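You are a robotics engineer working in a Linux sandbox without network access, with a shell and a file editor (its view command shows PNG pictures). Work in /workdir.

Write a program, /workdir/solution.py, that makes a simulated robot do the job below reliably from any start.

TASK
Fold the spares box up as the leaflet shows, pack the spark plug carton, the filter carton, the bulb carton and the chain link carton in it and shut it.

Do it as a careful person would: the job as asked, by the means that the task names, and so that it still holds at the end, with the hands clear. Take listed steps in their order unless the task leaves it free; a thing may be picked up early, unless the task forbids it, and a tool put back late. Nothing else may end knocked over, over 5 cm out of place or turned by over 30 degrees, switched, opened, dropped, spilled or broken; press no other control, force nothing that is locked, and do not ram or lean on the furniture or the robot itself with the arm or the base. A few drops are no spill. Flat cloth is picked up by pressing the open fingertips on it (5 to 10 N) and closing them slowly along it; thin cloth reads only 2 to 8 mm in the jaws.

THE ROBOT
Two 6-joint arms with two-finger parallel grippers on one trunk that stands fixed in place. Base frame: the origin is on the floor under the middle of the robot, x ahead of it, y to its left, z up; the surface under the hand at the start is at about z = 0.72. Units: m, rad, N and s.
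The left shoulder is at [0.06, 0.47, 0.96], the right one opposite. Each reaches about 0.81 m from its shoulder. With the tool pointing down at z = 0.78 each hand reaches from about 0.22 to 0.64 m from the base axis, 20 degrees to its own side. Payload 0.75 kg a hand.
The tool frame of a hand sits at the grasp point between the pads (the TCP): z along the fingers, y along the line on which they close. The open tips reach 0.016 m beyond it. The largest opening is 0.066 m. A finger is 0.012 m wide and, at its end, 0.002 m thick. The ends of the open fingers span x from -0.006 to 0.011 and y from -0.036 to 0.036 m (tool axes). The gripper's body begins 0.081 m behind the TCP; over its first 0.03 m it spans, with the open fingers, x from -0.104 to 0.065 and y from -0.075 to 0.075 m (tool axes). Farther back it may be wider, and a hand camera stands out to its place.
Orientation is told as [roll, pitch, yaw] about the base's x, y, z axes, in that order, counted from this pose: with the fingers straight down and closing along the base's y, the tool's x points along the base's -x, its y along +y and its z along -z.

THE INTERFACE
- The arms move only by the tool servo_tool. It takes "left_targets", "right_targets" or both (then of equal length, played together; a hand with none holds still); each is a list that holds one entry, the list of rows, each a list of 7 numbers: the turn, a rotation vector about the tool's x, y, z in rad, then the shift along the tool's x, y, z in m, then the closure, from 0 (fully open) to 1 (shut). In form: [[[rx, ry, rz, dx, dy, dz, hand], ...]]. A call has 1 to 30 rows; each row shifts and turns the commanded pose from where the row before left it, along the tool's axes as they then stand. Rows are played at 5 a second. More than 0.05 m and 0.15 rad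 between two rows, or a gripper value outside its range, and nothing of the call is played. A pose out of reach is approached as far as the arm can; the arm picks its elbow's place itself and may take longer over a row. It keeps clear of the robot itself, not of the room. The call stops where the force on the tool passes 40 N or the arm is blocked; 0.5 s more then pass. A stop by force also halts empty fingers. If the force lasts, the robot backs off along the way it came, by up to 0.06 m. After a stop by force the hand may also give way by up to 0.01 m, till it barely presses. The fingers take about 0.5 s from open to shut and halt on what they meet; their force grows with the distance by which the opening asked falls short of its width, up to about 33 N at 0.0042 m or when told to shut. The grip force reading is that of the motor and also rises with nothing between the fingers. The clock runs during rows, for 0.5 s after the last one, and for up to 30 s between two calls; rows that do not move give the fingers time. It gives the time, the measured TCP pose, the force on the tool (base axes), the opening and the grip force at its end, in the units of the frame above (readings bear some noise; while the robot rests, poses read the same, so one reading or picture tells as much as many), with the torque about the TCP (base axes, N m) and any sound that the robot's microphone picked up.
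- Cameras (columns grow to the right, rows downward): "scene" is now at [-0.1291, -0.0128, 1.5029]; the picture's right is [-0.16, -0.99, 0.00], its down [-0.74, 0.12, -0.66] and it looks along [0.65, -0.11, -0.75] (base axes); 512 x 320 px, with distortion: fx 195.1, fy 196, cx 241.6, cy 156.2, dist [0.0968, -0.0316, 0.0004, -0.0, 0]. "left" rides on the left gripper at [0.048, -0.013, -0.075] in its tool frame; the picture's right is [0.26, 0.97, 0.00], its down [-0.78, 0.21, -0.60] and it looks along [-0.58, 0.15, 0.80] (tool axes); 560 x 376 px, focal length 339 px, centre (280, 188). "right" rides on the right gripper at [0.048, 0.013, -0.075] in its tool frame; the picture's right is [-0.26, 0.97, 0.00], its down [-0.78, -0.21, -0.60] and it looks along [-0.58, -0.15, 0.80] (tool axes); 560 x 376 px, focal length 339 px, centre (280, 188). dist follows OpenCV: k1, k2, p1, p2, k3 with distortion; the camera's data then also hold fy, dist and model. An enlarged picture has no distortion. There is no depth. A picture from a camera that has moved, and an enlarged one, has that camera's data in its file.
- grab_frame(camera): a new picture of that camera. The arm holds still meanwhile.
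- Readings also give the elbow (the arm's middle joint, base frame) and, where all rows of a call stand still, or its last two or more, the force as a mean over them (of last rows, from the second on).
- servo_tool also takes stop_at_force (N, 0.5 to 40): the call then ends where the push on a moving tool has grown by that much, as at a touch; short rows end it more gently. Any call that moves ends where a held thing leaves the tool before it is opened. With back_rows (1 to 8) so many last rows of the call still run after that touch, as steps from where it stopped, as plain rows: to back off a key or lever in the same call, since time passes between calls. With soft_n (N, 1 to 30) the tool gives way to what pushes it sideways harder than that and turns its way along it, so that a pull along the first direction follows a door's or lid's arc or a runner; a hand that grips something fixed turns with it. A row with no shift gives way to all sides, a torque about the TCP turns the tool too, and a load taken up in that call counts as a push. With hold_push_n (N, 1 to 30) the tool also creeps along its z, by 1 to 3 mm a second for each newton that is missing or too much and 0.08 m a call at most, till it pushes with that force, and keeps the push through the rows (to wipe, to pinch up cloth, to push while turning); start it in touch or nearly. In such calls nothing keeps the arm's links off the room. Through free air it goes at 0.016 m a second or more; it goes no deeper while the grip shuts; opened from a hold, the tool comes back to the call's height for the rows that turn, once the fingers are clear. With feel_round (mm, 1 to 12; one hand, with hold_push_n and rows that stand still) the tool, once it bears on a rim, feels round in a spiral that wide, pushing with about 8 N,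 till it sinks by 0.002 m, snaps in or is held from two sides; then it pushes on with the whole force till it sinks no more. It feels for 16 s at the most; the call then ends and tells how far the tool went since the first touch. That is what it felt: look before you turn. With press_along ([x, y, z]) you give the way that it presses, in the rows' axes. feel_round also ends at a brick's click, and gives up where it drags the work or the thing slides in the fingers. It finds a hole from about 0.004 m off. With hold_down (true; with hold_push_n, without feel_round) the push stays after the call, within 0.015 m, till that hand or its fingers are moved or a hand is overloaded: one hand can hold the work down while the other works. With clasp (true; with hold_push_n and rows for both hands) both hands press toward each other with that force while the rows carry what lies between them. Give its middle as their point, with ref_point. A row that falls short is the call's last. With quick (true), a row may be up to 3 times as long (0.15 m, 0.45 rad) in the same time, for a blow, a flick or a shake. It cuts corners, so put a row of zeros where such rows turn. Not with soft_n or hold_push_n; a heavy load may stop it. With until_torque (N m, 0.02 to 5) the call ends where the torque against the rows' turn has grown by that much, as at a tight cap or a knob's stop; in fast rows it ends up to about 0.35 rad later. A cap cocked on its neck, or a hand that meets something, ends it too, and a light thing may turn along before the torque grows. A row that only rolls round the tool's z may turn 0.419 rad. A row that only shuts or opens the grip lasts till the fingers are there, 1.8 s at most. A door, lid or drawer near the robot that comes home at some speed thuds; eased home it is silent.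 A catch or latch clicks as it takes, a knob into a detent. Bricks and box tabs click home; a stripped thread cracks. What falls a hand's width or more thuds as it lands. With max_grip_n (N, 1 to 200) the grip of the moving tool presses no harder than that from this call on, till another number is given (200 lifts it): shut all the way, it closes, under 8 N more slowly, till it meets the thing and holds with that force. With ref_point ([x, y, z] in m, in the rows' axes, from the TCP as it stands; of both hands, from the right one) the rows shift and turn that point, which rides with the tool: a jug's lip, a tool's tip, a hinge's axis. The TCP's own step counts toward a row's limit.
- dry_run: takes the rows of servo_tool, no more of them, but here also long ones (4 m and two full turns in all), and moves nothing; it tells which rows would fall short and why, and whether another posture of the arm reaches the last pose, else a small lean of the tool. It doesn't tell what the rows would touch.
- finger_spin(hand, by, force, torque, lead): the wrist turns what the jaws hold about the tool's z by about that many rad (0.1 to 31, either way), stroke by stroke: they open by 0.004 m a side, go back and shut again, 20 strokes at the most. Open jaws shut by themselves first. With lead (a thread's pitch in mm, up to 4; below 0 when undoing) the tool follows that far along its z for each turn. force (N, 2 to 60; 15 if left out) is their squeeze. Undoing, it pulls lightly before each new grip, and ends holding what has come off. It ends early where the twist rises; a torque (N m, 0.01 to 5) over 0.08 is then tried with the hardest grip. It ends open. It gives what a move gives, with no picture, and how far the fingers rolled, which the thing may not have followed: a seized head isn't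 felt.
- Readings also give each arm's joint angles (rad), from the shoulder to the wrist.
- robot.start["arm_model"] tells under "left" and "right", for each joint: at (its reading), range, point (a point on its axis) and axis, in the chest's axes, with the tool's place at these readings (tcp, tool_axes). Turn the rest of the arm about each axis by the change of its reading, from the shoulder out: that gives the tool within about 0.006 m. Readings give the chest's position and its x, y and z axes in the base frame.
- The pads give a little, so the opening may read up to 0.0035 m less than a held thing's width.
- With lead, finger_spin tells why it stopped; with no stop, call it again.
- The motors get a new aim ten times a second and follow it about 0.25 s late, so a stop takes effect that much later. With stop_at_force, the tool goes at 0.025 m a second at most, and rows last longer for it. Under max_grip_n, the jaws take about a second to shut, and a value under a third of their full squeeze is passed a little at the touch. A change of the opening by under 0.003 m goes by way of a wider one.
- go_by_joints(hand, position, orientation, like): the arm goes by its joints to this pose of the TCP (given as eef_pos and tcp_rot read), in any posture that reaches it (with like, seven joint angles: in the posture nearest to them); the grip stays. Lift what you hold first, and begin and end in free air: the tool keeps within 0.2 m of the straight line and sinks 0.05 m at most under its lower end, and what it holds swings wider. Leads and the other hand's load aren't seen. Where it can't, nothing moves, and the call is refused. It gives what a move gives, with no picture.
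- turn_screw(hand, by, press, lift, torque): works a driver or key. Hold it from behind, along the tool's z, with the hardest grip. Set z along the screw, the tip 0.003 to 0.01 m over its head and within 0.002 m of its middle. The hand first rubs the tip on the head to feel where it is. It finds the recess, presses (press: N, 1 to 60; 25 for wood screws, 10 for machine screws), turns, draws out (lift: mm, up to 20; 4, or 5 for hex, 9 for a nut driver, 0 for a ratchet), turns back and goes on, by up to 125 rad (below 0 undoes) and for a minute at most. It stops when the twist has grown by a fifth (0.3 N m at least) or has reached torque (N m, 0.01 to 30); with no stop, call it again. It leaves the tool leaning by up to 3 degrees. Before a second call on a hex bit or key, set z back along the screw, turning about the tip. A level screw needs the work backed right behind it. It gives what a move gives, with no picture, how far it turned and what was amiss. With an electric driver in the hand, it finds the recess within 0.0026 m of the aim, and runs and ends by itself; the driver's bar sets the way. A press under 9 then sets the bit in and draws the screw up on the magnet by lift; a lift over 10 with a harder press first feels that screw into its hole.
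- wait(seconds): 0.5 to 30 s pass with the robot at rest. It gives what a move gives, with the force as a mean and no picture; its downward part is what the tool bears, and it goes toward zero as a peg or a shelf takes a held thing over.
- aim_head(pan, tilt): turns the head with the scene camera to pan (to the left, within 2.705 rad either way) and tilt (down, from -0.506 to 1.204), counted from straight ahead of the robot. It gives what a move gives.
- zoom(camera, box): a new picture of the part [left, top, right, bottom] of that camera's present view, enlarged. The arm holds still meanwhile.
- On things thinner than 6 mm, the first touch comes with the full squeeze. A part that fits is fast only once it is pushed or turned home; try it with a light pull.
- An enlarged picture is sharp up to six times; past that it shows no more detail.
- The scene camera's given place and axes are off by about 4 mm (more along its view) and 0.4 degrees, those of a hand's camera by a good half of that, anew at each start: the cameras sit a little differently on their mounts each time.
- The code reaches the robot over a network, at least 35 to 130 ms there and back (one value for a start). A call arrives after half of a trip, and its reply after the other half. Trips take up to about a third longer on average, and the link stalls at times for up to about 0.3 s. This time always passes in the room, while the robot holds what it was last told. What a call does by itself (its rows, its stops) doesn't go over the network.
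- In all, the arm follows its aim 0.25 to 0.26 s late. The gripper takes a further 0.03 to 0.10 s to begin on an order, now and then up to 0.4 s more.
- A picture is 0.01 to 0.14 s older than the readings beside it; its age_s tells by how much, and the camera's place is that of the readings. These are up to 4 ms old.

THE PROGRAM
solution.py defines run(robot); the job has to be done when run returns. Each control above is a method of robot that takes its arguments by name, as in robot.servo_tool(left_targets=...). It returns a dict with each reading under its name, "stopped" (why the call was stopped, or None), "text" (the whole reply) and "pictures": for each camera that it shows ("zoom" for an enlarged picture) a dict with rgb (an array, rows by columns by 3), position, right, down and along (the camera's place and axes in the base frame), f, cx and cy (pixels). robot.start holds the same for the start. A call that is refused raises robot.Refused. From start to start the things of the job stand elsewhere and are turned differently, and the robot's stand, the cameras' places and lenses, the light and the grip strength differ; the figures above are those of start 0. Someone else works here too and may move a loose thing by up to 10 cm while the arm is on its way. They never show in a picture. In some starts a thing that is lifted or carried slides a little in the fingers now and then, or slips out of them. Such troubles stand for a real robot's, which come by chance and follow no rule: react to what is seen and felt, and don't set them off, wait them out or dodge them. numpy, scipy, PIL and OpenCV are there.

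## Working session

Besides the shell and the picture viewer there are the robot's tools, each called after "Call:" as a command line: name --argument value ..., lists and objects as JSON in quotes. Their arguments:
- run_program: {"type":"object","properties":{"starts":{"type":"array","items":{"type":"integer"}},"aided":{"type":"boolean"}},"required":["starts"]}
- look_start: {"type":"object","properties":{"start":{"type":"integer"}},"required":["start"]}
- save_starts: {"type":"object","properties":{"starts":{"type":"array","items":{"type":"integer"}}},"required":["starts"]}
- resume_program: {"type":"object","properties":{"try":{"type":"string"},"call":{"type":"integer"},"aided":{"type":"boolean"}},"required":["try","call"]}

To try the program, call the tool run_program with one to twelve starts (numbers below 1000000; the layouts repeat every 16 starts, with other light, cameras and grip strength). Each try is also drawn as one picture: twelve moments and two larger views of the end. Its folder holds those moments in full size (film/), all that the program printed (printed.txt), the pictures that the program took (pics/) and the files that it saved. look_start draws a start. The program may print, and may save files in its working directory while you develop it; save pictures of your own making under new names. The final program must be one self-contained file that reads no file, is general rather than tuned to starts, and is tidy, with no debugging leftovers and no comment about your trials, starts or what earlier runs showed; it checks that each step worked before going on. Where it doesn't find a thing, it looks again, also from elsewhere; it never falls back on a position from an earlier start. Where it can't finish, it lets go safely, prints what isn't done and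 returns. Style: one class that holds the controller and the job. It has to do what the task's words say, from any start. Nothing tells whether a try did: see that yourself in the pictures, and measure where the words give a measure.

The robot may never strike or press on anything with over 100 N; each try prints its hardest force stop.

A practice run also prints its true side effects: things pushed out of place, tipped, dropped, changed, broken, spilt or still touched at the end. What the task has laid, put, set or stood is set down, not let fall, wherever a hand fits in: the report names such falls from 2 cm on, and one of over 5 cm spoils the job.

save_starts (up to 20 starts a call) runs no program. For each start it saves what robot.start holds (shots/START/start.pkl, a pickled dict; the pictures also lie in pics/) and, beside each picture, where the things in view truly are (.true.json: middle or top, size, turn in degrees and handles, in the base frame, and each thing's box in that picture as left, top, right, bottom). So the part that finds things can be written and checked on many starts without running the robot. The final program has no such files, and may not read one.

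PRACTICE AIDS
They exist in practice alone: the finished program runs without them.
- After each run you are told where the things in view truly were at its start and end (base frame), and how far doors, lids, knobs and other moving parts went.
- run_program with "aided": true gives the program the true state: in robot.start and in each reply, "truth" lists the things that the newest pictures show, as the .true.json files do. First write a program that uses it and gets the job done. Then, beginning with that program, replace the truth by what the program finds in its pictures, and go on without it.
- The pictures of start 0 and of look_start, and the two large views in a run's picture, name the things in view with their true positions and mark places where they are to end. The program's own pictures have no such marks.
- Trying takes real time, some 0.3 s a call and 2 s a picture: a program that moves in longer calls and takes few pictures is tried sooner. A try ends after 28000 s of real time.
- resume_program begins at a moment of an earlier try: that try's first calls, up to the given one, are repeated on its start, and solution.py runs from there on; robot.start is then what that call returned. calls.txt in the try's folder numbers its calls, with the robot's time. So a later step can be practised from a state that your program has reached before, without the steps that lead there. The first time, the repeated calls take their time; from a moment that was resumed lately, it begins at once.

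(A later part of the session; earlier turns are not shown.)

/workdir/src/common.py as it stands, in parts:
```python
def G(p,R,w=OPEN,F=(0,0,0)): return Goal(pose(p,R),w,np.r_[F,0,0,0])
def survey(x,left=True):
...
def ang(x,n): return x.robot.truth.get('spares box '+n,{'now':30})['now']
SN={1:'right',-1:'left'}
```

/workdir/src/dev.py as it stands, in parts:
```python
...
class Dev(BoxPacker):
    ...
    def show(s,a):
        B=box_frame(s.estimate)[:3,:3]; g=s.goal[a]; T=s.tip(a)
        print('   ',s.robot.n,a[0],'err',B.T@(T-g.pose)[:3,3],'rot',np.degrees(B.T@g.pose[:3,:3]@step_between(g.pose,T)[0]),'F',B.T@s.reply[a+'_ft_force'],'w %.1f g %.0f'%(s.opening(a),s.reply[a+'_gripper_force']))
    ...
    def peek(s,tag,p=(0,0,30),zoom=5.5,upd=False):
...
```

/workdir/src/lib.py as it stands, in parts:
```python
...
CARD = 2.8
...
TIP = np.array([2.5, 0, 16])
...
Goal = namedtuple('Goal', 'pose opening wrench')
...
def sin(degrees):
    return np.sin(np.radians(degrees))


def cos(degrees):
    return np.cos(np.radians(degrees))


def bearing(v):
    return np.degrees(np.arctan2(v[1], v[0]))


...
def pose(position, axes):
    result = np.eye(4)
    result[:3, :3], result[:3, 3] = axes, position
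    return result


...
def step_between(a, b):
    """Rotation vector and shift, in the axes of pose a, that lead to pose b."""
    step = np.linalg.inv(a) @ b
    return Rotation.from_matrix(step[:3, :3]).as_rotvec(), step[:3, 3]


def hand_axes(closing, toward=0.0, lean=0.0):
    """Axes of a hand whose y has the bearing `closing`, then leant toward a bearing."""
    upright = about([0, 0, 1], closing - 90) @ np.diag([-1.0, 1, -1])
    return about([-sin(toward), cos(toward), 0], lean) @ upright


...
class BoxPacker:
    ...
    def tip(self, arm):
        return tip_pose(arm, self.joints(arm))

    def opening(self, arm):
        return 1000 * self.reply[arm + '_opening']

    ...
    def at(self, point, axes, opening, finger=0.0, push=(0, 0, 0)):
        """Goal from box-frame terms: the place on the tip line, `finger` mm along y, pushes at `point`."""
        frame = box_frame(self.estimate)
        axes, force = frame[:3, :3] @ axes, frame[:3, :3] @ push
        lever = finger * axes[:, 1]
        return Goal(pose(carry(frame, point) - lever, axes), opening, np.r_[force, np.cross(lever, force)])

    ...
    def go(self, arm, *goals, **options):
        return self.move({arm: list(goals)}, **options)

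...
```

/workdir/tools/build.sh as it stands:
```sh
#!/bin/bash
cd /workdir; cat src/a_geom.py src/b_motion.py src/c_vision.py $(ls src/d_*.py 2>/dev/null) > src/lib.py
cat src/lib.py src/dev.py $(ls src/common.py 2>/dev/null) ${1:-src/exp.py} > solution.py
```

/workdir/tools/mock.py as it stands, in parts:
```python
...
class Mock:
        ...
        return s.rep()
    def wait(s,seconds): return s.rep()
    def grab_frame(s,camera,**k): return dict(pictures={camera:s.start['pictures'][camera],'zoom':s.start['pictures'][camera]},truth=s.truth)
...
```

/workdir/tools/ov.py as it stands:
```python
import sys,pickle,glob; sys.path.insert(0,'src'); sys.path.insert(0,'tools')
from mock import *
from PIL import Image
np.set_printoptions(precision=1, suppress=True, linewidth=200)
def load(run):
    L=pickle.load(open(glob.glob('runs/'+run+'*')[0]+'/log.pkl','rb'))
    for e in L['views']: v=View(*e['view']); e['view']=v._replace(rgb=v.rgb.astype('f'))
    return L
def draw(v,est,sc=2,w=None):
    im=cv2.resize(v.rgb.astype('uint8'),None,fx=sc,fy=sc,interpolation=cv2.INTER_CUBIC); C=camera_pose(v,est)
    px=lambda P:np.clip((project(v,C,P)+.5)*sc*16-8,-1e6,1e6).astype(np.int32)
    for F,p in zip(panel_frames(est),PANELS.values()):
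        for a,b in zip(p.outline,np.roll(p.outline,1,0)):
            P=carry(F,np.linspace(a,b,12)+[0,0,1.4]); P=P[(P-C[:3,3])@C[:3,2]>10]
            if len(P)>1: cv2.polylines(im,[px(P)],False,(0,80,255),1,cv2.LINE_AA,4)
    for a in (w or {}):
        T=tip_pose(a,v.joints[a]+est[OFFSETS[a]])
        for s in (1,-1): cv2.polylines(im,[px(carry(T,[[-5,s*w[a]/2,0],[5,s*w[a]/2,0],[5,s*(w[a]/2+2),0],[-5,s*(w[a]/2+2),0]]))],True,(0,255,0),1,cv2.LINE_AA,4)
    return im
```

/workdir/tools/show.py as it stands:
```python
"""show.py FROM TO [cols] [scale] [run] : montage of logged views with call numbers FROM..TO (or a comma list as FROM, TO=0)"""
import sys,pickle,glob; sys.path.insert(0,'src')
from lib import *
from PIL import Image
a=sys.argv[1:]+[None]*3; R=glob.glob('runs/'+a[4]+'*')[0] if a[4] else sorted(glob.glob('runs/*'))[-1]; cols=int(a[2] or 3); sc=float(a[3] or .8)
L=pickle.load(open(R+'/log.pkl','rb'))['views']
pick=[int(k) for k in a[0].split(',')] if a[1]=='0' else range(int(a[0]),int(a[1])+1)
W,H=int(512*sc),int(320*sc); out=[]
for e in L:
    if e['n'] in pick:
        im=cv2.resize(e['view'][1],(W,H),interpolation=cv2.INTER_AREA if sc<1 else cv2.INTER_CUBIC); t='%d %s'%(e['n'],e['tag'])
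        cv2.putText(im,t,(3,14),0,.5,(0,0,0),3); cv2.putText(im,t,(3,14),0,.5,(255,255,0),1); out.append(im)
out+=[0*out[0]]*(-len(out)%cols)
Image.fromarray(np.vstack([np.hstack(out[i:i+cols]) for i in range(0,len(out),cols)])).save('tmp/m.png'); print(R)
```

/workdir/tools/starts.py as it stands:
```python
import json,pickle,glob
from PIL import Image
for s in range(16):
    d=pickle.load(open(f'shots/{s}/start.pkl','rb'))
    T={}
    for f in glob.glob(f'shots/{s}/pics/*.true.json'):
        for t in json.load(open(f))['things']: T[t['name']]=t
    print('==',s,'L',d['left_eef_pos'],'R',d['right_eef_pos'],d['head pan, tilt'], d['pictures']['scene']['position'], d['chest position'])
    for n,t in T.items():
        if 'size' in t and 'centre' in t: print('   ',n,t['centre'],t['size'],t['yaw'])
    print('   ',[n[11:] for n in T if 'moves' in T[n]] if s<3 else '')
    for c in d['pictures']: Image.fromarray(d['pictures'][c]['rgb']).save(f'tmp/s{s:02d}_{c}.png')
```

```bash
cd /workdir
cat > src/exp.py <<'EOF'
def P(x,s,xi,g,tilt,F,w,dz=0,y=0):
    return x.at([s*xi,y,CARD+dz-1.5],hand_axes(0,90+90*s,tilt),w,-s*g/2,(0,0,-F))
def back(x,d,up,w=None):
    g=x.goal['right']; return Goal(pose([0,0,up],np.eye(3))@g.pose@pose([0,0,-d],np.eye(3)),g.opening if w is None else w,0*g.wrench)
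def pinch(x,s,d,th,F,up=0,w=None,dz=0,y=0,bite=3):
    L=47.6; a,b=d+L*cos(th),L*sin(th); r=np.hypot(a,b); g=np.sqrt(r*r-up*up); tilt=bearing([a,b])-bearing([g,up])
    R=hand_axes(0,90+90*s,tilt); g=g-bite if w is None else w
    return x.at([s*(86.6-d),y,CARD+dz],R,g,-s*g/2,(0,0,-F))
def experiment(x):
    survey(x,False); x.peek('start'); F=26
    x.loud=False; x.go('right',G([350,-200,900],hand_axes(90)))
    out=[]
    for h,dx in ((740,300),(780,300),(810,300),(830,300),(850,300)):
        out.append(x.robot.dry_run(right_targets=[[[0,0,0,0,0,(900-h)/1000,0]]+[[0,0,0,dx/29000,0,0,0]]*29])['text'])
    open('dry.txt','w').write('\n---\n'.join(out))
    for s in (-1,1):
        for t0,y in ((-3,0),(-2,15),(-4,-15),(-1,0)):
            x.loud=False; x.go('right',P(x,s,74,66,t0,0,66,70,y),P(x,s,74,66,t0,0,66,20,y))
            x.go('right',P(x,s,74,66,t0,0,66,0,y),P(x,s,74,66,t0,F,66,0,y),speed=40); x.loud=True
            x.go('right',P(x,s,86,42,t0,F,34,0,y),rest=6)
            x.go('right',P(x,s,86,42,14,F,34,0,y),speed=30,rest=1)
            if x.opening('right')>36: break
            x.loud=False; x.go('right',back(x,0,25)); x.peek('miss',upd=True)
        x.go('right',*[P(x,s,86,42,t,16,34,0,y) for t in (25,40,53)],speed=40); x.peek('up')
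        x.loud=False; x.go('right',P(x,s,86,60,53,0,60,0,y),rest=2); x.go('right',back(x,30,5),P(x,s,74,66,0,0,66,70,y),speed=80); x.peek('released',upd=True)
        t0=ang(x,SN[s]+' side'); up=47.6*sin(t0); d=61-47.6*cos(t0)
        if t0<10 and x.reply['text']: continue
        x.go('right',pinch(x,s,d,t0,0,up,w=66,dz=20),pinch(x,s,d,t0,0,up,w=66),pinch(x,s,d,t0,20,up,w=66),speed=50); x.loud=True
        x.go('right',*[pinch(x,s,d-2,t,20,up+max(0,t-65)*.15) for t in np.linspace(t0,95,7)],speed=50); x.peek('second')
        x.loud=False; x.go('right',back(x,0,0),back(x,25,50),P(x,s,74,66,0,0,66,70,y),speed=80); x.peek('released',upd=True)
        for ln in ((25,48) if s<0 else (40,)):
            R=lambda l: hand_axes(0,90+90*s,l); c=np.array([s*86.6,0,1.4]); Q=lambda l,r: c+[-s*r*sin(l),0,r*cos(l)]
            x.loud=False; x.go('right',x.at(Q(0,60)+[s*10,0,0],R(0),66),x.at(Q(0,10)+[s*10,0,0],R(0),66),x.at(Q(-10,10),R(-10),0),speed=80,rest=2); x.loud=True
            x.go('right',x.at(Q(ln,10),R(ln),0,0,(0,0,-6)),speed=45,rest=1); x.peek('roll %d'%ln)
            x.loud=False; x.go('right',x.at(Q(ln-20,10),R(ln-20),0),x.at(Q(0,12),R(0),66),x.at(Q(0,80),R(0),66),speed=80); x.peek('released',upd=True)
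    x.robot.wait(seconds=20); x.peek('later')
EOF
sed -i 's/    def wait(s,seconds): return s.rep()/    def wait(s,**k): return s.rep()\n    dry_run=wait/' tools/mock.py
tools/build.sh; python3 tools/mock.py 14
```

```text
t 153.89999999999995 []
left [-0.43, -0.24, 1.56, 0.0, 1.33, -0.42] [-0.25, 0.28, 1.98, 0.0, 1.4, -0.25]
right [-0.38, -0.27, 1.12, -1.51, 0.66, -2.01] [1.18, 1.19, 2.07, 0.97, 1.84, 1.13]
```

Call:
run_program --starts '[14]' --aided true

```text
start 14: the program ran to its end; ended at 139 s after 81 calls; force stops 0; side effects: none; picture: runs/019_start14/film.png
truly, at the start (base frame, m): spares box middle [0.36, -0.146, 0.721], turned 157.0 degrees; spark plug carton middle [0.498, 0.109, 0.731], turned 107.0 degrees; spares box inside top [0.359, -0.147, 0.723], turned 157.0 degrees; filter carton middle [0.634, 0.281, 0.731], turned -87.0 degrees; bulb carton middle [0.584, 0.138, 0.73], turned 163.0 degrees; chain link carton middle [0.641, 0.173, 0.729], turned 169.0 degrees; spares box front wall middle [0.397, -0.057, 0.721], turned to -0.0 degrees (shut 90.0, open 0.0); spares box right front ear middle [0.296, -0.013, 0.721], turned to -0.0 degrees (shut 90.0, open 0.0); spares box wall top middle [0.407, -0.032, 0.721], turned to -0.0 degrees (shut 90.0, open 0.0); spares box right side middle [0.258, -0.103, 0.721], turned to 0.0 degrees (shut 90.0, open 0.0); spares box inner wall middle [0.418, -0.007, 0.721], turned to 0.0 degrees (shut 90.0, open 0.0); spares box left front ear middle [0.499, -0.099, 0.721], turned to -0.0 degrees (shut 90.0, open 0.0); spares box back wall middle [0.323, -0.234, 0.721], turned to -0.0 degrees (shut 90.0, open 0.0); spares box left side middle [0.462, -0.188, 0.721], turned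 to 0.0 degrees (shut 90.0, open 0.0); spares box right back ear middle [0.221, -0.191, 0.721], turned to 0.0 degrees (shut 90.0, open 0.0); spares box left back ear middle [0.425, -0.276, 0.721], turned to 0.0 degrees (shut 90.0, open 0.0)
truly, at the end (base frame, m): spares box middle [0.33, -0.144, 0.722], turned 157.0 degrees; spark plug carton middle [0.498, 0.109, 0.731], turned 107.0 degrees; spares box inside top [0.329, -0.145, 0.723], turned 157.0 degrees; filter carton middle [0.634, 0.281, 0.731], turned -87.0 degrees; bulb carton middle [0.584, 0.138, 0.73], turned 163.0 degrees; chain link carton middle [0.641, 0.173, 0.729], turned 169.0 degrees; spares box right side middle [0.228, -0.1, 0.722], turned to 0.1 degrees (shut 90.0, open 0.0); spares box right front ear middle [0.266, -0.011, 0.722], turned to 0.4 degrees (shut 90.0, open 0.0); spares box front wall middle [0.367, -0.055, 0.722], turned to 0.4 degrees (shut 90.0, open 0.0); spares box back wall middle [0.292, -0.232, 0.722], turned to -0.0 degrees (shut 90.0, open 0.0); spares box wall top middle [0.378, -0.03, 0.722], turned to 0.1 degrees (shut 90.0, open 0.0); spares box inner wall middle [0.389, -0.005, 0.722], turned to -0.0 degrees (shut 90.0, open 0.0); spares box left side middle [0.432, -0.187, 0.722], turned to 0.1 degrees (shut 90.0, open 0.0); spares box lid middle [0.257, -0.315, 0.722], turned to -0.0 degrees (shut 90.0, open 0.0); spares box left front ear middle [0.47, -0.097, 0.722], turned to 0.7 degrees (shut 90.0, open 0.0); spares box left back ear middle [0.394, -0.274, 0.722], turned to 1.2 degrees (shut 90.0, open 0.0)
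truly, parts that move: spares box front wall turns from 90 (shut) to 0 (open) degrees: -0 at the start, -0 to 1 on the way, 0.4 at the end; spares box right front ear turns from 90 (shut) to 0 (open) degrees: -0 at the start, -0 to 0.4 on the way, 0.4 at the end; spares box wall top turns from 90 (shut) to 0 (open) degrees: -0 at the start, -0 to 0.1 on the way, 0.1 at the end; spares box right side turns from 90 (shut) to 0 (open) degrees: 0 at the start, 0 to 0.1 on the way, 0.1 at the end; spares box inner wall turns from 90 (shut) to 0 (open) degrees: 0 at the start, 0 to 0 on the way, -0 at the end; spares box left front ear turns from 90 (shut) to 0 (open) degrees: -0 at the start, -0 to 1.1 on the way, 0.7 at the end; spares box back wall turns from 90 (shut) to 0 (open) degrees: -0 at the start, -0 to 0.3 on the way, -0 at the end; spares box left side turns from 90 (shut) to 0 (open) degrees: 0 at the start, 0 to 2.5 on the way, 0.1 at the end
place [ 361.8 -150.2  157.4] [0.12, 0.51, 0.28, 0.43, 0.33, 0.3]
# 15 start moved [0. 0. 0.] tilt 0 
    24 r err [-5.4  1.8 -1.4] rot [-0.1  0.6  0. ] F [ 0.6  1.7 12.5] w 38.0 g 13
    25 r err [-3.8  2.8 -2. ] rot [-0.1 -0.2 -0.6] F [-5.3 -7.   7.2] w 33.4 g 0
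# 27 miss moved [7.4 3.1 0. ] tilt 0 lbe=1 lfe=1
    30 r err [-3.5  0.6 -0.6] rot [-0.3  0.3 -0.1] F [-0.2  0.4 14.1] w 38.0 g 13
    31 r err [-2.1  2.9 -1.5] rot [ 0.1 -0.3 -0.8] F [-4.3 -5.5  7.6] w 33.4 g 0
# 33 miss moved [7.9 4.4 0. ] tilt 0 lbe=1 lfe=1
    36 r err [-7.5  2.2 -1.4] rot [-0.3  0.9 -0. ] F [-4.8 -5.9 11.3] w 37.5 g 10
    37 r err [-3.9  4.7 -1.8] rot [ 0.2 -0.1 -0.9] F [-4.4 -4.8  8.1] w 33.8 g 0
# 39 miss moved [ 5.5  2.3 -1. ] tilt 0 fw=1 lbe=1 lfe=1
    42 r err [-2.6  1.9 -0.7] rot [-0.2  0.3  0.1] F [ 0.9  3.2 16.7] w 36.8 g 9
    43 r err [-1.1  3.7 -1.6] rot [ 0.3 -0.4 -0.8] F [-2.5 -3.3  9.5] w 33.6 g 0
# 45 miss moved [7.7 2.3 1. ] tilt 0 fw=1 lbe=1 lfe=1
# 47 up moved [-0.9 -0.4  0. ] tilt 0 fw=1 lbe=1 lfe=1
# 50 released moved [-0.2 -2.2  0. ] tilt 0 lbe=1 lfe=1
    53 r err [-0.9  0.9 66.3] rot [-0.3  0.3 -0. ] F [ 0.2 -2.6 -2.1] w 34.0 g 0
    54 r err [-1.4 -1.1 68.7] rot [-0.8  0.4  1.1] F [1.  6.4 1.1] w 34.0 g 0
# 56 miss moved [0. 0. 0.] tilt 0 
    59 r err [-0.9 -7.4 74.5] rot [-1.6  0.3  0.1] F [-0.3 -0.7  0.1] w 34.5 g 0
    60 r err [-4.2 -6.5 74.6] rot [-2.   0.9  1. ] F [1.9 6.  1.8] w 34.5 g 0
# 62 miss moved [0. 0. 0.] tilt 0 
    65 r err [-2.2 -6.2 75.7] rot [-1.5  0.5  0.1] F [-0.9  1.7 -1.7] w 34.3 g 0
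    66 r err [-2.8 -7.3 74.9] rot [-1.9  0.8  1. ] F [1.4 5.6 1.8] w 34.3 g 0
# 68 miss moved [0. 0. 0.] tilt 0 lfe=1
    71 r err [-2.4 -7.6 75.3] rot [-1.6  0.6  0.2] F [-0.2  0.9  0.8] w 34.3 g 0
    72 r err [-2.4 -7.4 74.6] rot [-2.   0.8  1.1] F [1.6 6.2 1.3] w 34.3 g 0
# 74 miss moved [0. 0. 0.] tilt 0 
# 76 up moved [0. 0. 0.] tilt 0 lfe=1
# 79 released moved [0. 0. 0.] tilt 0 
# 81 later moved [0. 0. 0.] tilt 0
```

```bash
cd /workdir && python3 tools/show.py 16 199 4 0.7; head -12 runs/019*/printed.txt; cut -c1-600 runs/019*/dry.txt
```

```text
runs/019_start14
place [ 361.8 -150.2  157.4] [0.12, 0.51, 0.28, 0.43, 0.33, 0.3]
# 15 start moved [0. 0. 0.] tilt 0 
    24 r err [-5.4  1.8 -1.4] rot [-0.1  0.6  0. ] F [ 0.6  1.7 12.5] w 38.0 g 13
    25 r err [-3.8  2.8 -2. ] rot [-0.1 -0.2 -0.6] F [-5.3 -7.   7.2] w 33.4 g 0
# 27 miss moved [7.4 3.1 0. ] tilt 0 lbe=1 lfe=1
    30 r err [-3.5  0.6 -0.6] rot [-0.3  0.3 -0.1] F [-0.2  0.4 14.1] w 38.0 g 13
    31 r err [-2.1  2.9 -1.5] rot [ 0.1 -0.3 -0.8] F [-4.3 -5.5  7.6] w 33.4 g 0
# 33 miss moved [7.9 4.4 0. ] tilt 0 lbe=1 lfe=1
    36 r err [-7.5  2.2 -1.4] rot [-0.3  0.9 -0. ] F [-4.8 -5.9 11.3] w 37.5 g 10
    37 r err [-3.9  4.7 -1.8] rot [ 0.2 -0.1 -0.9] F [-4.4 -4.8  8.1] w 33.8 g 0
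# 39 miss moved [ 5.5  2.3 -1. ] tilt 0 fw=1 lbe=1 lfe=1
    42 r err [-2.6  1.9 -0.7] rot [-0.2  0.3  0.1] F [ 0.9  3.2 16.7] w 36.8 g 9
right hand would fall short: row 14, 15, 16, 17, 18, 19, 20, 21, 22, 23, 24, 25, 26, 27, 28, 29, 30 (row 14: the arm would meet the robot's body; short by 0.008 m and 0.0 rad; no clear posture reaches the last pose from here)
---
right hand would fall short: row 17, 18, 19, 20, 21, 22, 23, 24, 25, 26, 27, 28, 29, 30 (row 17: the arm would meet the robot's body; short by 0.004 m and 0.0 rad; no clear posture reaches the last pose from here)
---
right hand would fall short: row 18, 19, 20, 21, 22, 23, 24, 25, 26, 27, 28, 29, 30 (row 18: the arm would meet the robot's body; short by 0.008 m and 0.0 rad; no clear posture reaches the last pose from here)
---
right hand would fall short: row 27, 28, 30 (row 27: the arm would meet the robot's body; short by 0.011 m and 0.0 rad; no clear posture reaches the last pose from here)
---
every row is in reach
```

View /workdir/tmp/m.png

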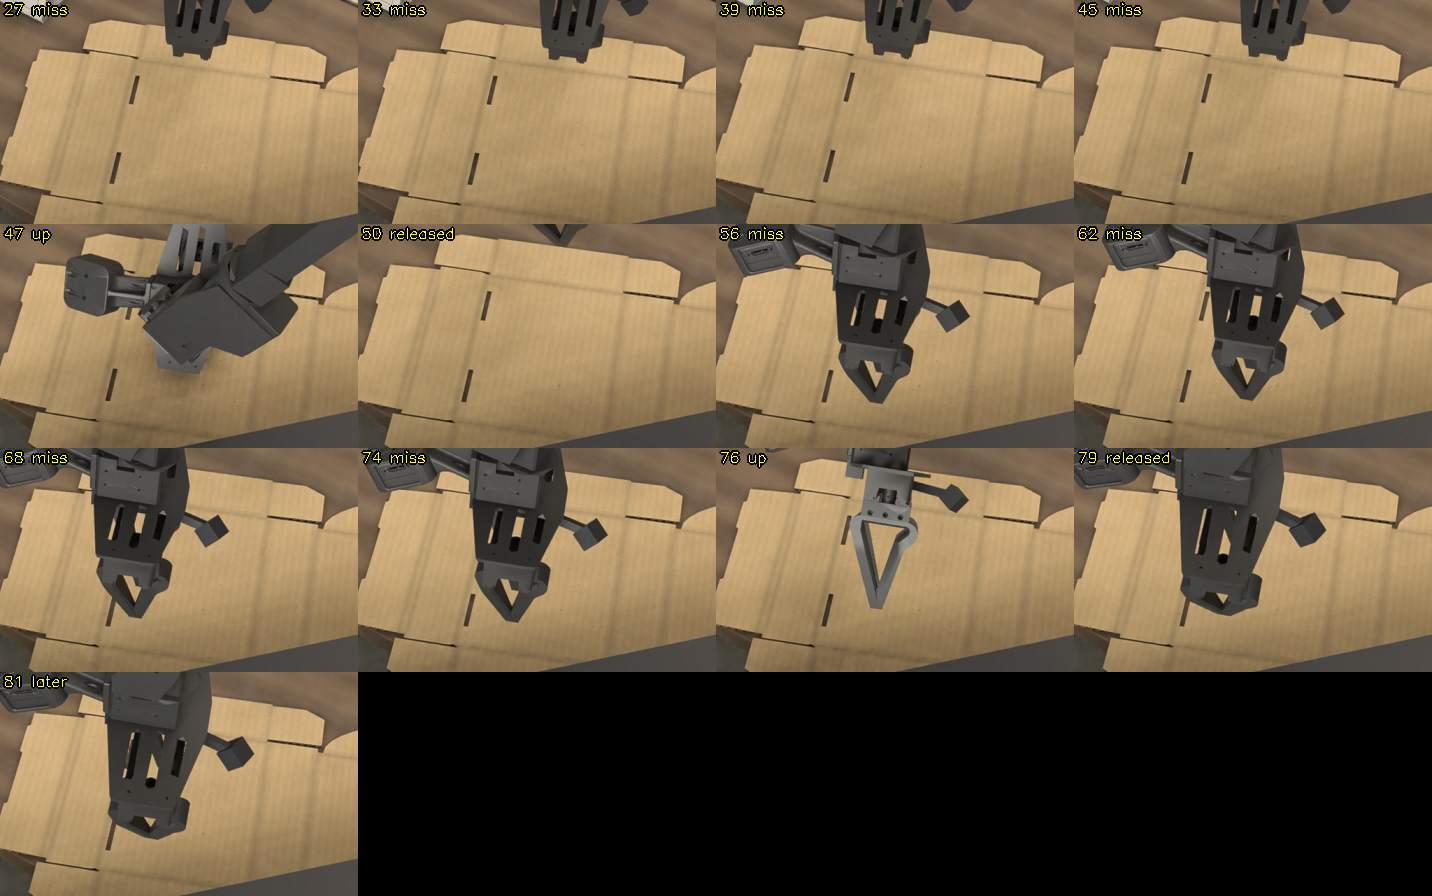

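```bash
cd /workdir
cat > src/exp.py <<'EOF'
def P(x,s,xi,g,tilt,F,w,dz=0,y=0):
    return x.at([s*xi,y,CARD+dz-1.5],hand_axes(0,90+90*s,tilt),w,-s*g/2,(0,0,-F))
def back(x,d,up,w=None):
    g=x.goal['right']; return Goal(pose([0,0,up],np.eye(3))@g.pose@pose([0,0,-d],np.eye(3)),g.opening if w is None else w,0*g.wrench)
def st(x): return 'w %.1f g %.0f Fz %.0f dz %.1f |'%(x.opening('right'),x.reply['right_gripper_force'],x.reply['right_ft_force'][2],(x.tip('right')-x.goal['right'].pose)[2,3])
def experiment(x):
    survey(x,False); x.peek('start'); x.loud=False
    for w,F,t0,y in ((50,30,-2,0),(46,30,-2,0),(54,30,-2,0),(48,20,-2,0),(48,30,-4,0),(48,30,-.5,0),(36,20,-1,88),(48,36,-3,0)):
      for s in (-1,1):
        x.go('right',P(x,s,71,66,t0,0,66,25,y))
        x.go('right',P(x,s,71,66,t0,0,66,0,y),P(x,s,71,66,t0,F,66,0,y),speed=50); g=w+3.5
        x.go('right',P(x,s,133-g,g,t0,F,w,0,y),rest=2); a=st(x)
        x.go('right',P(x,s,133-g,g,12,F,w,0,y),speed=30,rest=2); x.peek('s%d w%d F%d t%.1f y%d: '%(s,w,F,t0,y)+a+st(x),upd=True)
        x.go('right',back(x,0,2),back(x,0,25,66))
EOF
tools/build.sh; python3 tools/mock.py 0
```

```text
t 154.50000000000003 []
left [-0.62, -0.24, 1.45, 0.0, 1.36, -0.62] [-0.25, 0.36, 1.98, 0.0, 1.4, -0.25]
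right [-0.38, -0.21, 0.88, -0.41, 0.56, -2.26] [1.07, 1.11, 2.06, 0.27, 1.56, 1.06]
```

Call:
run_program --starts '[0]' --aided true

```text
start 0: the program ran to its end; ended at 174 s after 111 calls; force stops 0; side effects: none; picture: runs/020_start0/film.png
truly, at the start (base frame, m): spares box middle [0.462, -0.184, 0.721], turned 158.0 degrees; spark plug carton middle [0.457, 0.036, 0.731], turned -154.0 degrees; spares box inside top [0.461, -0.186, 0.723], turned 158.0 degrees; filter carton middle [0.521, 0.143, 0.731], turned 33.0 degrees; bulb carton middle [0.68, 0.291, 0.73], turned -55.0 degrees; chain link carton middle [0.606, 0.201, 0.729], turned 35.0 degrees; spares box right side middle [0.359, -0.143, 0.721], turned to 0.0 degrees (shut 90.0, open 0.0); spares box right front ear middle [0.396, -0.053, 0.721], turned to -0.0 degrees (shut 90.0, open 0.0); spares box right back ear middle [0.324, -0.232, 0.721], turned to 0.0 degrees (shut 90.0, open 0.0); spares box front wall middle [0.498, -0.095, 0.721], turned to -0.0 degrees (shut 90.0, open 0.0); spares box wall top middle [0.508, -0.07, 0.721], turned to -0.0 degrees (shut 90.0, open 0.0); spares box inner wall middle [0.518, -0.045, 0.721], turned to -0.0 degrees (shut 90.0, open 0.0); spares box back wall middle [0.426, -0.273, 0.721], turned to -0.0 degrees (shut 90.0, open 0.0); spares box right lid wing middle [0.299, -0.323, 0.721], turned to 0.0 degrees (shut 90.0, open 0.0); spares box lid middle [0.393, -0.357, 0.721], turned to -0.0 degrees (shut 90.0, open 0.0); box leaflet middle [0.779, 0.088, 0.853], turned -136.0 degrees
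truly, at the end (base frame, m): spares box middle [0.45, -0.187, 0.722], turned 156.0 degrees; spark plug carton middle [0.457, 0.036, 0.731], turned -154.0 degrees; filter carton middle [0.521, 0.143, 0.731], turned 33.0 degrees; bulb carton middle [0.68, 0.291, 0.73], turned -55.0 degrees; chain link carton middle [0.606, 0.201, 0.729], turned 35.0 degrees; spares box right side middle [0.349, -0.141, 0.724], turned to 5.2 degrees (shut 90.0, open 0.0); spares box right front ear middle [0.389, -0.052, 0.724], turned to 0.6 degrees (shut 90.0, open 0.0); spares box right back ear middle [0.311, -0.228, 0.724], turned to 0.3 degrees (shut 90.0, open 0.0); spares box front wall middle [0.489, -0.099, 0.722], turned to 0.3 degrees (shut 90.0, open 0.0); spares box back wall middle [0.411, -0.274, 0.722], turned to -0.0 degrees (shut 90.0, open 0.0); spares box wall top middle [0.501, -0.074, 0.722], turned to -0.0 degrees (shut 90.0, open 0.0); spares box inner wall middle [0.512, -0.05, 0.722], turned to -0.1 degrees (shut 90.0, open 0.0); spares box right lid wing middle [0.281, -0.318, 0.722], turned to 0.3 degrees (shut 90.0, open 0.0); spares box left side middle [0.551, -0.232, 0.724], turned to 6.3 degrees (shut 90.0, open 0.0); spares box lid middle [0.374, -0.357, 0.722], turned to 0.0 degrees (shut 90.0, open 0.0); spares box left front ear middle [0.591, -0.143, 0.724], turned to 0.3 degrees (shut 90.0, open 0.0)
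truly, parts that move: spares box right side turns from 90 (shut) to 0 (open) degrees: 0 at the start, 0 to 19.9 on the way, 5.2 at the end; spares box right front ear turns from 90 (shut) to 0 (open) degrees: -0 at the start, -0 to 1 on the way, 0.6 at the end; spares box right back ear turns from 90 (shut) to 0 (open) degrees: 0 at the start, -0.1 to 1.1 on the way, 0.3 at the end; spares box front wall turns from 90 (shut) to 0 (open) degrees: -0 at the start, -0 to 1 on the way, 0.3 at the end; spares box wall top turns from 90 (shut) to 0 (open) degrees: -0 at the start, -0.1 to -0 on the way, -0 at the end; spares box inner wall turns from 90 (shut) to 0 (open) degrees: -0 at the start, -0.1 to -0 on the way, -0.1 at the end; spares box back wall turns from 90 (shut) to 0 (open) degrees: -0 at the start, -0.1 to 0.8 on the way, -0 at the end; spares box right lid wing turns from 90 (shut) to 0 (open) degrees: 0 at the start, 0 to 0.3 on the way, 0.3 at the end
place [ 461.6 -180.4  158.3] [0.11, 0.31, 0.26, 0.48, 0.18, 0.25]
# 15 start moved [0. 0. 0.] tilt 0 
# 20 s-1 w50 F30 t-2.0 y0: w 54.4 g 14 Fz 21 dz 0.4 |w 53.3 g 10 Fz 11 dz 0.7 | moved [0. 0. 0.] tilt 0 fw=1 ls=17
# 26 s1 w50 F30 t-2.0 y0: w 55.0 g 17 Fz 18 dz 0.7 |w 54.1 g 13 Fz 22 dz 0.8 | moved [1.1 2.6 0. ] tilt 0 fw=1 ls=2 rfe=1 rs=18
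# 32 s-1 w46 F30 t-2.0 y0: w 46.2 g 0 Fz 19 dz 0.9 |w 45.4 g 0 Fz 10 dz -0.3 | moved [-1.3  0.6  0. ] tilt 0 ls=1 rs=3
# 38 s1 w46 F30 t-2.0 y0: w 45.8 g 0 Fz 16 dz 2.2 |w 44.6 g 0 Fz 22 dz 0.7 | moved [3.7 1.5 1. ] tilt 0 ls=1 rfe=1 rs=2
# 44 s-1 w54 F30 t-2.0 y0: w 57.4 g 13 Fz 19 dz 1.3 |w 56.6 g 10 Fz 10 dz 0.2 | moved [-2.6  1.2 -2. ] tilt 0 fw=1 ls=20 rs=3
# 50 s1 w54 F30 t-2.0 y0: w 54.6 g 0 Fz 28 dz 1.8 |w 53.3 g 0 Fz 23 dz -0.1 | moved [5. 1. 0.] tilt 0 ls=5 rbe=1 rs=2
# 56 s-1 w48 F20 t-2.0 y0: w 50.9 g 10 Fz 14 dz -0.4 |w 49.9 g 6 Fz 7 dz 0.7 | moved [0. 0. 0.] tilt 0 ls=21 rs=2
# 62 s1 w48 F20 t-2.0 y0: w 47.7 g 0 Fz 13 dz 2.3 |w 47.0 g 0 Fz 17 dz 0.2 | moved [ 2.2 -0.1  0. ] tilt 0 ls=6 rbe=1 rs=2
# 68 s-1 w48 F30 t-4.0 y0: w 51.4 g 10 Fz 20 dz 0.5 |w 50.6 g 7 Fz 12 dz 0.1 | moved [-0.9 -0.4 -1. ] tilt 0 fw=1 ls=24 rs=3
# 74 s1 w48 F30 t-4.0 y0: w 47.7 g 0 Fz 20 dz 4.3 |w 46.7 g 0 Fz 22 dz 0.2 | moved [ 3.6 -0.6  0. ] tilt 0 ls=8 rbe=1 rs=2
# 80 s-1 w48 F30 t-0.5 y0: w 51.5 g 13 Fz 20 dz 0.4 |w 49.4 g 6 Fz 12 dz -0.0 | moved [1.4 1.7 0. ] tilt 0 fw=1 ls=23 rs=3
# 86 s1 w48 F30 t-0.5 y0: w 49.4 g 6 Fz 18 dz 1.2 |w 46.7 g 0 Fz 23 dz 0.6 | moved [5.4 0.2 1. ] tilt 0 ls=9 rbe=1 rfe=1 rs=2
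# 92 s-1 w36 F20 t-1.0 y88: w 41.0 g 32 Fz 18 dz -1.4 |w 41.0 g 32 Fz 9 dz -2.5 | moved [ 0.9  0.4 -1. ] tilt 0 lbe=-1 ls=19 rbe=1
# 98 s1 w36 F20 t-1.0 y88: w 35.5 g 0 Fz 11 dz 1.9 |w 34.7 g 0 Fz 18 dz 0.4 | moved [-0.1 -2.2 -1. ] tilt 0 rfe=1
# 104 s-1 w48 F36 t-3.0 y0: w 48.0 g 0 Fz 22 dz 1.8 |w 47.0 g 0 Fz 13 dz 0.4 | moved [-4.5  0.1  1. ] tilt 0 lbe=1 ls=6 rs=2
# 110 s1 w48 F36 t-3.0 y0: w 52.3 g 15 Fz 19 dz 0.6 |w 51.7 g 12 Fz 27 dz 1.5 | moved [3.7 1.6 0. ] tilt 0 fw=1 ls=6 rfe=1 rs=20
```

```bash
cd /workdir
cat >> src/common.py <<'EOF'
def P(x,s,xi,g,tilt,F,w,dz=0,y=0):
    return x.at([s*xi,y,CARD+dz-1],hand_axes(0,90+90*s,tilt),w,-s*g/2,(0,0,-F))
def back(x,d,up,w=None,a='right'):
    g=x.goal[a]; return Goal(pose([0,0,up],np.eye(3))@g.pose@pose([0,0,-d],np.eye(3)),g.opening if w is None else w,0*g.wrench)
def st(x): return 'w %.1f g %.0f Fz %.0f dz %.1f |'%(x.opening('right'),x.reply['right_gripper_force'],x.reply['right_ft_force'][2],(x.tip('right')-x.goal['right'].pose)[2,3])
def lift_side(x,s):
    x.loud=False; O=lambda xo,z,F: x.at([s*xo,0,z],hand_axes(0,90+90*s,-8),66,s*33,(0,0,-F))
    for k in range(4):
        x.go('right',O(144,70,0),O(144,20,0))
        x.go('right',O(144,0,0),O(144,0,5),O(129,0,5),P(x,s,65,66,-2.5,10,66),P(x,s,65,66,-2.5,30,66),speed=40)
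        x.go('right',P(x,s,75,56,-2.5,30,52),rest=2); a=st(x)
        if x.opening('right')>54: break
        x.go('right',back(x,0,25)); x.peek('miss'+a,upd=True)
    x.go('right',P(x,s,75,56,25,30,52),P(x,s,76,52,27,28,48),P(x,s,76,52,40,24,48),P(x,s,77,50,42,22,44),P(x,s,77,48,54,18,44),speed=45); x.peek('up '+a+st(x))
    x.go('right',P(x,s,77,66,54,0,66,2),P(x,s,77,66,30,0,66,20),P(x,s,77,66,0,0,66,40),speed=80); x.peek('released',upd=True)
def roll_side(x,s,l0,ln):
    R=lambda l: hand_axes(0,90+90*s,l); c=np.array([s*86.6,0,1.4]); Q=lambda l,r: c+[-s*r*sin(l),0,r*cos(l)]; t=ang(x,SN[s]+' side')-90
    x.loud=False; x.go('right',x.at(Q(t,26)+[0,0,45],R(l0),50),x.at(Q(t,22),R(l0),50),speed=80)
    x.go('right',x.at(Q(l0,14),R(l0),0),speed=80,rest=3); x.peek('grip'+st(x))
    x.go('right',*[x.at(Q(l,14),R(l),0,0,(0,0,-6)) for l in np.linspace(l0,ln,4)],speed=50,rest=1); x.peek('roll %d '%ln+st(x))
    x.go('right',x.at(Q(ln-20,14),R(ln-20),0),x.at(Q(ln-20,18),R(ln-20),50),x.at(Q(ln-20,80),R(0),50),speed=80); x.peek('released',upd=True)
EOF
cat > src/exp.py <<'EOF'
import re
def keepout(x):
    out=[]
    for y in (-100,-280):
      for cl,ln in ((0,0),(45,0),(90,0),(135,0),(-45,0),(-90,0),(0,25),(90,25),(0,-25)):
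        for z in (725,760,800,830):
            if y<-200 and cl!=0: continue
            T=pose([400,y,z],hand_axes(cl,180,ln))@pose(-TIP,np.eye(3)); r,t=step_between(x.sent['right'],T)
            txt=x.robot.dry_run(right_targets=[[[*r.tolist(),*(t/1000).tolist(),0]]+[[0,0,0,*(T[:3,:3].T@[-.009,0,0]).tolist(),0]]*29])['text']
            m=re.search(r'\(row (\d+): ([^;]*); short by ([\d.]+)',txt)
            out.append((y,cl,ln,z,m and (round(400-9*(int(m[1])-1)+1000*float(m[3])),m[2][-9:])))
    open('dry.txt','w').write('\n'.join(map(str,out)))
def experiment(x):
    survey(x,False); x.loud=False; keepout(x); x.peek('start')
    for s in (-1,1):
        lift_side(x,s)
        if s<0: roll_side(x,s,-20,10); roll_side(x,s,-10,30); roll_side(x,s,0,48)
        else: roll_side(x,s,0,30)
    x.robot.wait(seconds=25); x.peek('later')
EOF
tools/build.sh; python3 tools/mock.py 0
```

```text
sw 52.0 g 0 Fz 0 dz -14.2 | moved [0. 0. 0.] tilt 0 
# 77 missw 52.0 g 0 Fz 0 dz -14.2 | moved [0. 0. 0.] tilt 0 
# 82 missw 52.0 g 0 Fz 0 dz -14.2 | moved [0. 0. 0.] tilt 0 
# 84 up w 52.0 g 0 Fz 0 dz -14.2 |w 44.0 g 0 Fz 0 dz -14.1 | moved [0. 0. 0.] tilt 0 
# 86 released moved [0. 0. 0.] tilt 0 

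(m)
                                        ~~~~~~~~^^^
  File "solution.py", line 569, in run
    try: experiment(x)
         ~~~~~~~~~~^^^
  File "solution.py", line 629, in experiment
    if s<0: roll_side(x,s,-20,10); roll_side(x,s,-10,30); roll_side(x,s,0,48)
            ~~~~~~~~~^^^^^^^^^^^^
  File "solution.py", line 609, in roll_side
    x.loud=False; x.go('right',x.at(Q(t,26)+[0,0,45],R(l0),50),x.at(Q(t,22),R(l0),50),speed=80)
                  ~~~~^^^^^^^^^^^^^^^^^^^^^^^^^^^^^^^^^^^^^^^^^^^^^^^^^^^^^^^^^^^^^^^^^^^^^^^^^
  File "solution.py", line 372, in go
    return self.move({arm: list(goals)}, **options)
           ~~~~~~~~~^^^^^^^^^^^^^^^^^^^^^^^^^^^^^^^
  File "solution.py", line 547, in move
    ok=super().move(paths,**k)
  File "solution.py", line 350, in move
    postures = {arm: self.postures(arm, goals[arm]) for arm in goals}
                     ~~~~~~~~~~~~~^^^^^^^^^^^^^^^^^
  File "solution.py", line 333, in postures
    raise Trouble(f'the {arm} arm cannot reach {np.round(goal.pose[:3, 3])}')
<run_path>.Trouble: the right arm cannot reach [ 563. -225.  779.]

t 48.300000000000004 []
left [-0.62, -0.24, 1.45, 0.0, 1.36, -0.62] [-0.25, 0.36, 1.98, 0.0, 1.4, -0.25]
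right [-0.38, -0.21, 0.7, -1.42, 0.69, -2.26] [1.07, 1.14, 1.95, 0.26, 1.56, 1.06]
```

```bash
cd /workdir && python3 tools/mock.py 8 | tail -4; python3 tools/starts.py | cut -c1-200 | head -20
```

```text
t 114.7 []
left [-0.25, -0.24, 1.26, 0.0, 1.4, -0.25] [0.68, 0.39, 1.98, 0.0, 1.52, 0.68]
right [-0.38, -0.26, 1.49, -1.47, 0.52, -2.1] [0.99, 0.81, 2.19, 0.79, 1.57, 1.12]
== 0 L [0.4238, 0.2081, 0.9484] R [0.2787, -0.0719, 0.9452] [-0.162, 0.85] [-0.1291 -0.0128  1.5029] [-0.0002, 0.0, 0.96]
    spares box [0.462, -0.184, 0.721] [0.173, 0.143, 0.003] 158.0
    spark plug carton [0.457, 0.036, 0.731] [0.085, 0.024, 0.022] -154.0
    filter carton [0.521, 0.143, 0.731] [0.06, 0.032, 0.022] 33.0
    bulb carton [0.68, 0.291, 0.73] [0.045, 0.028, 0.02] -55.0
    chain link carton [0.606, 0.201, 0.729] [0.04, 0.03, 0.018] 35.0
    box leaflet [0.779, 0.088, 0.853] [0.42, 0.193, 0.265] -136.0
    ['right side', 'right front ear', 'right back ear', 'front wall', 'wall top', 'inner wall', 'back wall', 'right lid wing', 'lid']
== 1 L [0.3432, 0.0831, 0.9863] R [0.3701, -0.1927, 0.9971] [0.08, 0.831] [-0.1272  0.0063  1.5045] [-0.0001, -0.0, 0.9601]
    spares box [0.324, -0.259, 0.721] [0.173, 0.143, 0.003] 108.0
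    spark plug carton [0.342, -0.025, 0.731] [0.085, 0.024, 0.022] 132.0
    filter carton [0.444, 0.063, 0.731] [0.06, 0.032, 0.022] 170.0
    bulb carton [0.539, 0.118, 0.73] [0.045, 0.028, 0.02] -125.0
    chain link carton [0.615, 0.246, 0.729] [0.04, 0.03, 0.018] -96.0
    box leaflet [0.695, 0.03, 0.853] [0.42, 0.193, 0.265] -131.0
    ['front wall', 'right front ear', 'wall top', 'right side', 'inner wall', 'left front ear', 'back wall', 'left side', 'left back ear']
== 2 L [0.3457, 0.0704, 0.9931] R [0.3682, -0.1954, 0.9729] [-0.26, 0.777] [-0.1272 -0.0213  1.5088] [-0.0, -0.0, 0.9601]
    spares box [0.372, -0.27, 0.721] [0.173, 0.143, 0.003] 114.0
    spark plug carton [0.615, 0.132, 0.731] [0.085, 0.024, 0.022] -135.0
    filter carton [0.5, 0.016, 0.731] [0.06, 0.032, 0.022] 162.0
```

Call:
run_program --starts '[8]' --aided true

```text
start 8: the program ran to its end; ended at 115 s after 107 calls; force stops 0; side effects: none; picture: runs/021_start8/film.png
truly, at the start (base frame, m): spares box middle [0.368, -0.262, 0.721], turned 147.0 degrees; spark plug carton middle [0.537, 0.105, 0.731], turned 174.0 degrees; spares box inside top [0.367, -0.263, 0.723], turned 147.0 degrees; filter carton middle [0.611, 0.165, 0.731], turned -70.0 degrees; bulb carton middle [0.465, 0.058, 0.73], turned -25.0 degrees; chain link carton middle [0.577, 0.236, 0.729], turned 66.0 degrees; spares box front wall middle [0.42, -0.182, 0.721], turned to -0.0 degrees (shut 90.0, open 0.0); spares box right side middle [0.275, -0.201, 0.721], turned to 0.0 degrees (shut 90.0, open 0.0); spares box wall top middle [0.435, -0.159, 0.721], turned to -0.0 degrees (shut 90.0, open 0.0); spares box right front ear middle [0.329, -0.12, 0.721], turned to -0.0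 degrees (shut 90.0, open 0.0); spares box inner wall middle [0.45, -0.137, 0.721], turned to 0.0 degrees (shut 90.0, open 0.0); spares box back wall middle [0.315, -0.342, 0.721], turned to -0.0 degrees (shut 90.0, open 0.0); spares box right back ear middle [0.223, -0.281, 0.721], turned to 0.0 degrees (shut 90.0, open 0.0); spares box left side middle [0.46, -0.323, 0.721], turned to 0.0 degrees (shut 90.0, open 0.0); spares box left front ear middle [0.514, -0.241, 0.721], turned to -0.0 degrees (shut 90.0, open 0.0); spares box left back ear middle [0.407, -0.402, 0.721], turned to 0.0 degrees (shut 90.0, open 0.0)
truly, at the end (base frame, m): spares box middle [0.369, -0.266, 0.721], turned 145.0 degrees; spark plug carton middle [0.537, 0.105, 0.731], turned 174.0 degrees; spares box inside top [0.368, -0.267, 0.723], turned 145.0 degrees; filter carton middle [0.611, 0.165, 0.731], turned -70.0 degrees; bulb carton middle [0.465, 0.058, 0.73], turned -25.0 degrees; chain link carton middle [0.577, 0.236, 0.729], turned 66.0 degrees; spares box right side middle [0.278, -0.203, 0.722], turned to 1.8 degrees (shut 90.0, open 0.0); spares box right front ear middle [0.334, -0.123, 0.722], turned to 0.5 degrees (shut 90.0, open 0.0); spares box right back ear middle [0.224, -0.281, 0.722], turned to 0.5 degrees (shut 90.0, open 0.0); spares box front wall middle [0.424, -0.187, 0.722], turned to 0.2 degrees (shut 90.0, open 0.0); spares box back wall middle [0.315, -0.344, 0.722], turned to 0.0 degrees (shut 90.0, open 0.0); spares box wall top middle [0.439, -0.164, 0.722], turned to -0.0 degrees (shut 90.0, open 0.0); spares box inner wall middle [0.455, -0.142, 0.722], turned to -0.1 degrees (shut 90.0, open 0.0); spares box left side middle [0.46, -0.329, 0.722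], turned to 0.1 degrees (shut 90.0, open 0.0); spares box lid middle [0.263, -0.419, 0.722], turned to -0.0 degrees (shut 90.0, open 0.0); spares box left front ear middle [0.516, -0.249, 0.722], turned to 0.4 degrees (shut 90.0, open 0.0)
truly, parts that move: spares box front wall turns from 90 (shut) to 0 (open) degrees: -0 at the start, -0 to 0.6 on the way, 0.2 at the end; spares box right side turns from 90 (shut) to 0 (open) degrees: 0 at the start, 0 to 1.9 on the way, 1.8 at the end; spares box wall top turns from 90 (shut) to 0 (open) degrees: -0 at the start, -0 to -0 on the way, -0 at the end; spares box right front ear turns from 90 (shut) to 0 (open) degrees: -0 at the start, -0 to 0.5 on the way, 0.5 at the end; spares box inner wall turns from 90 (shut) to 0 (open) degrees: 0 at the start, -0.1 to 0 on the way, -0.1 at the end; spares box back wall turns from 90 (shut) to 0 (open) degrees: -0 at the start, -0 to 0.3 on the way, 0 at the end; spares box right back ear turns from 90 (shut) to 0 (open) degrees: 0 at the start, 0 to 0.5 on the way, 0.5 at the end; spares box left side turns from 90 (shut) to 0 (open) degrees: 0 at the start, -0.2 to 1 on the way, 0.1 at the end
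place [ 361.8 -263.2  146.6] [0.13, 0.42, 0.37, 0.27, 0.21, 0.38]
# 63 start moved [0. 0. 0.] tilt 0 
# 68 up w 56.3 g 13 Fz 23 dz -1.4 |w 41.9 g 0 Fz 23 dz -2.7 | moved [ 3.6 -0.   0. ] tilt 0 
# 70 released moved [ 2.8 -0.6  0. ] tilt 0 
# 73 gripw 0.0 g 25 Fz -4 dz -0.7 | moved [2.2 0.3 0. ] tilt 0 
# 75 roll 10 w 0.0 g 26 Fz -4 dz -3.7 | moved [2.2 0.3 0. ] tilt 0 
# 77 released moved [2.2 0.3 0. ] tilt 0 
# 80 gripw 0.0 g 23 Fz -4 dz -1.6 | moved [5.8 0.2 1. ] tilt 0 
# 82 roll 30 w 0.0 g 23 Fz 2 dz -3.7 | moved [5.8 0.2 1. ] tilt 0 
# 84 released moved [5.8 0.2 1. ] tilt 0 
# 87 gripw 0.0 g 26 Fz -4 dz -1.5 | moved [ 0.5 -0.8  0. ] tilt 0 
# 89 roll 48 w 0.0 g 25 Fz 4 dz -5.0 | moved [ 0.5 -0.8  0. ] tilt 0 
# 91 released moved [ 1.4 -0.3  0. ] tilt 0 
# 96 up w 55.8 g 13 Fz 17 dz -0.3 |w 41.3 g 0 Fz 21 dz -1.8 | moved [-0.5  0.8 -1. ] tilt 0 rs=2
# 98 released moved [-0.5  0.8 -1. ] tilt 0 rs=2
# 101 gripw 0.0 g 26 Fz -4 dz -0.8 | moved [-14.7   2.3  -2. ] tilt 0 rs=2
# 103 roll 30 w 0.0 g 26 Fz 2 dz -3.9 | moved [-14.7   2.3  -2. ] tilt 0 rs=2
# 105 released moved [-14.7   2.3  -2. ] tilt 0 rs=2
# 107 later moved [0. 0. 0.] tilt 0 rs=2
```

```bash
cd /workdir && python3 tools/show.py 16 199 4 0.7; python3 -c "
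L=[eval(l) for l in open('runs/021_start8/dry.txt')]
for i in range(0,len(L),4): print(L[i][:3],[l[4] and (l[4][0] if 'body' in l[4][1] else l[4]) for l in L[i:i+4]])"
```

```text
runs/021_start8
(-100, 0, 0) [(517, 'shoulder)'), (507, 'shoulder)'), (496, 'shoulder)'), (490, 'shoulder)')]
(-100, 45, 0) [(563, 'shoulder)'), (548, 'shoulder)'), (534, 'shoulder)'), (526, 'shoulder)')]
(-100, 90, 0) [240, 203, 191, 185]
(-100, 135, 0) [241, 239, 223, 210]
(-100, -45, 0) [(405, 'shoulder)'), (404, 'shoulder)'), (405, 'shoulder)'), (405, 'shoulder)')]
(-100, -90, 0) [283, 207, 195, 184]
(-100, 0, 25) [(417, 'shoulder)'), (429, 'shoulder)'), (437, 'shoulder)'), (439, 'shoulder)')]
(-100, 90, 25) [276, 276, 213, 191]
(-100, 0, -25) [(552, 'shoulder)'), (538, 'shoulder)'), (521, 'shoulder)'), (514, 'shoulder)')]
(-280, 0, 0) [(501, 'shoulder)'), (482, 'shoulder)'), (460, 'shoulder)'), (444, 'shoulder)')]
(-280, 0, 25) [295, 294, (431, 'shoulder)'), (425, 'shoulder)')]
(-280, 0, -25) [(520, 'shoulder)'), (497, 'shoulder)'), (471, 'shoulder)'), (454, 'shoulder)')]
```

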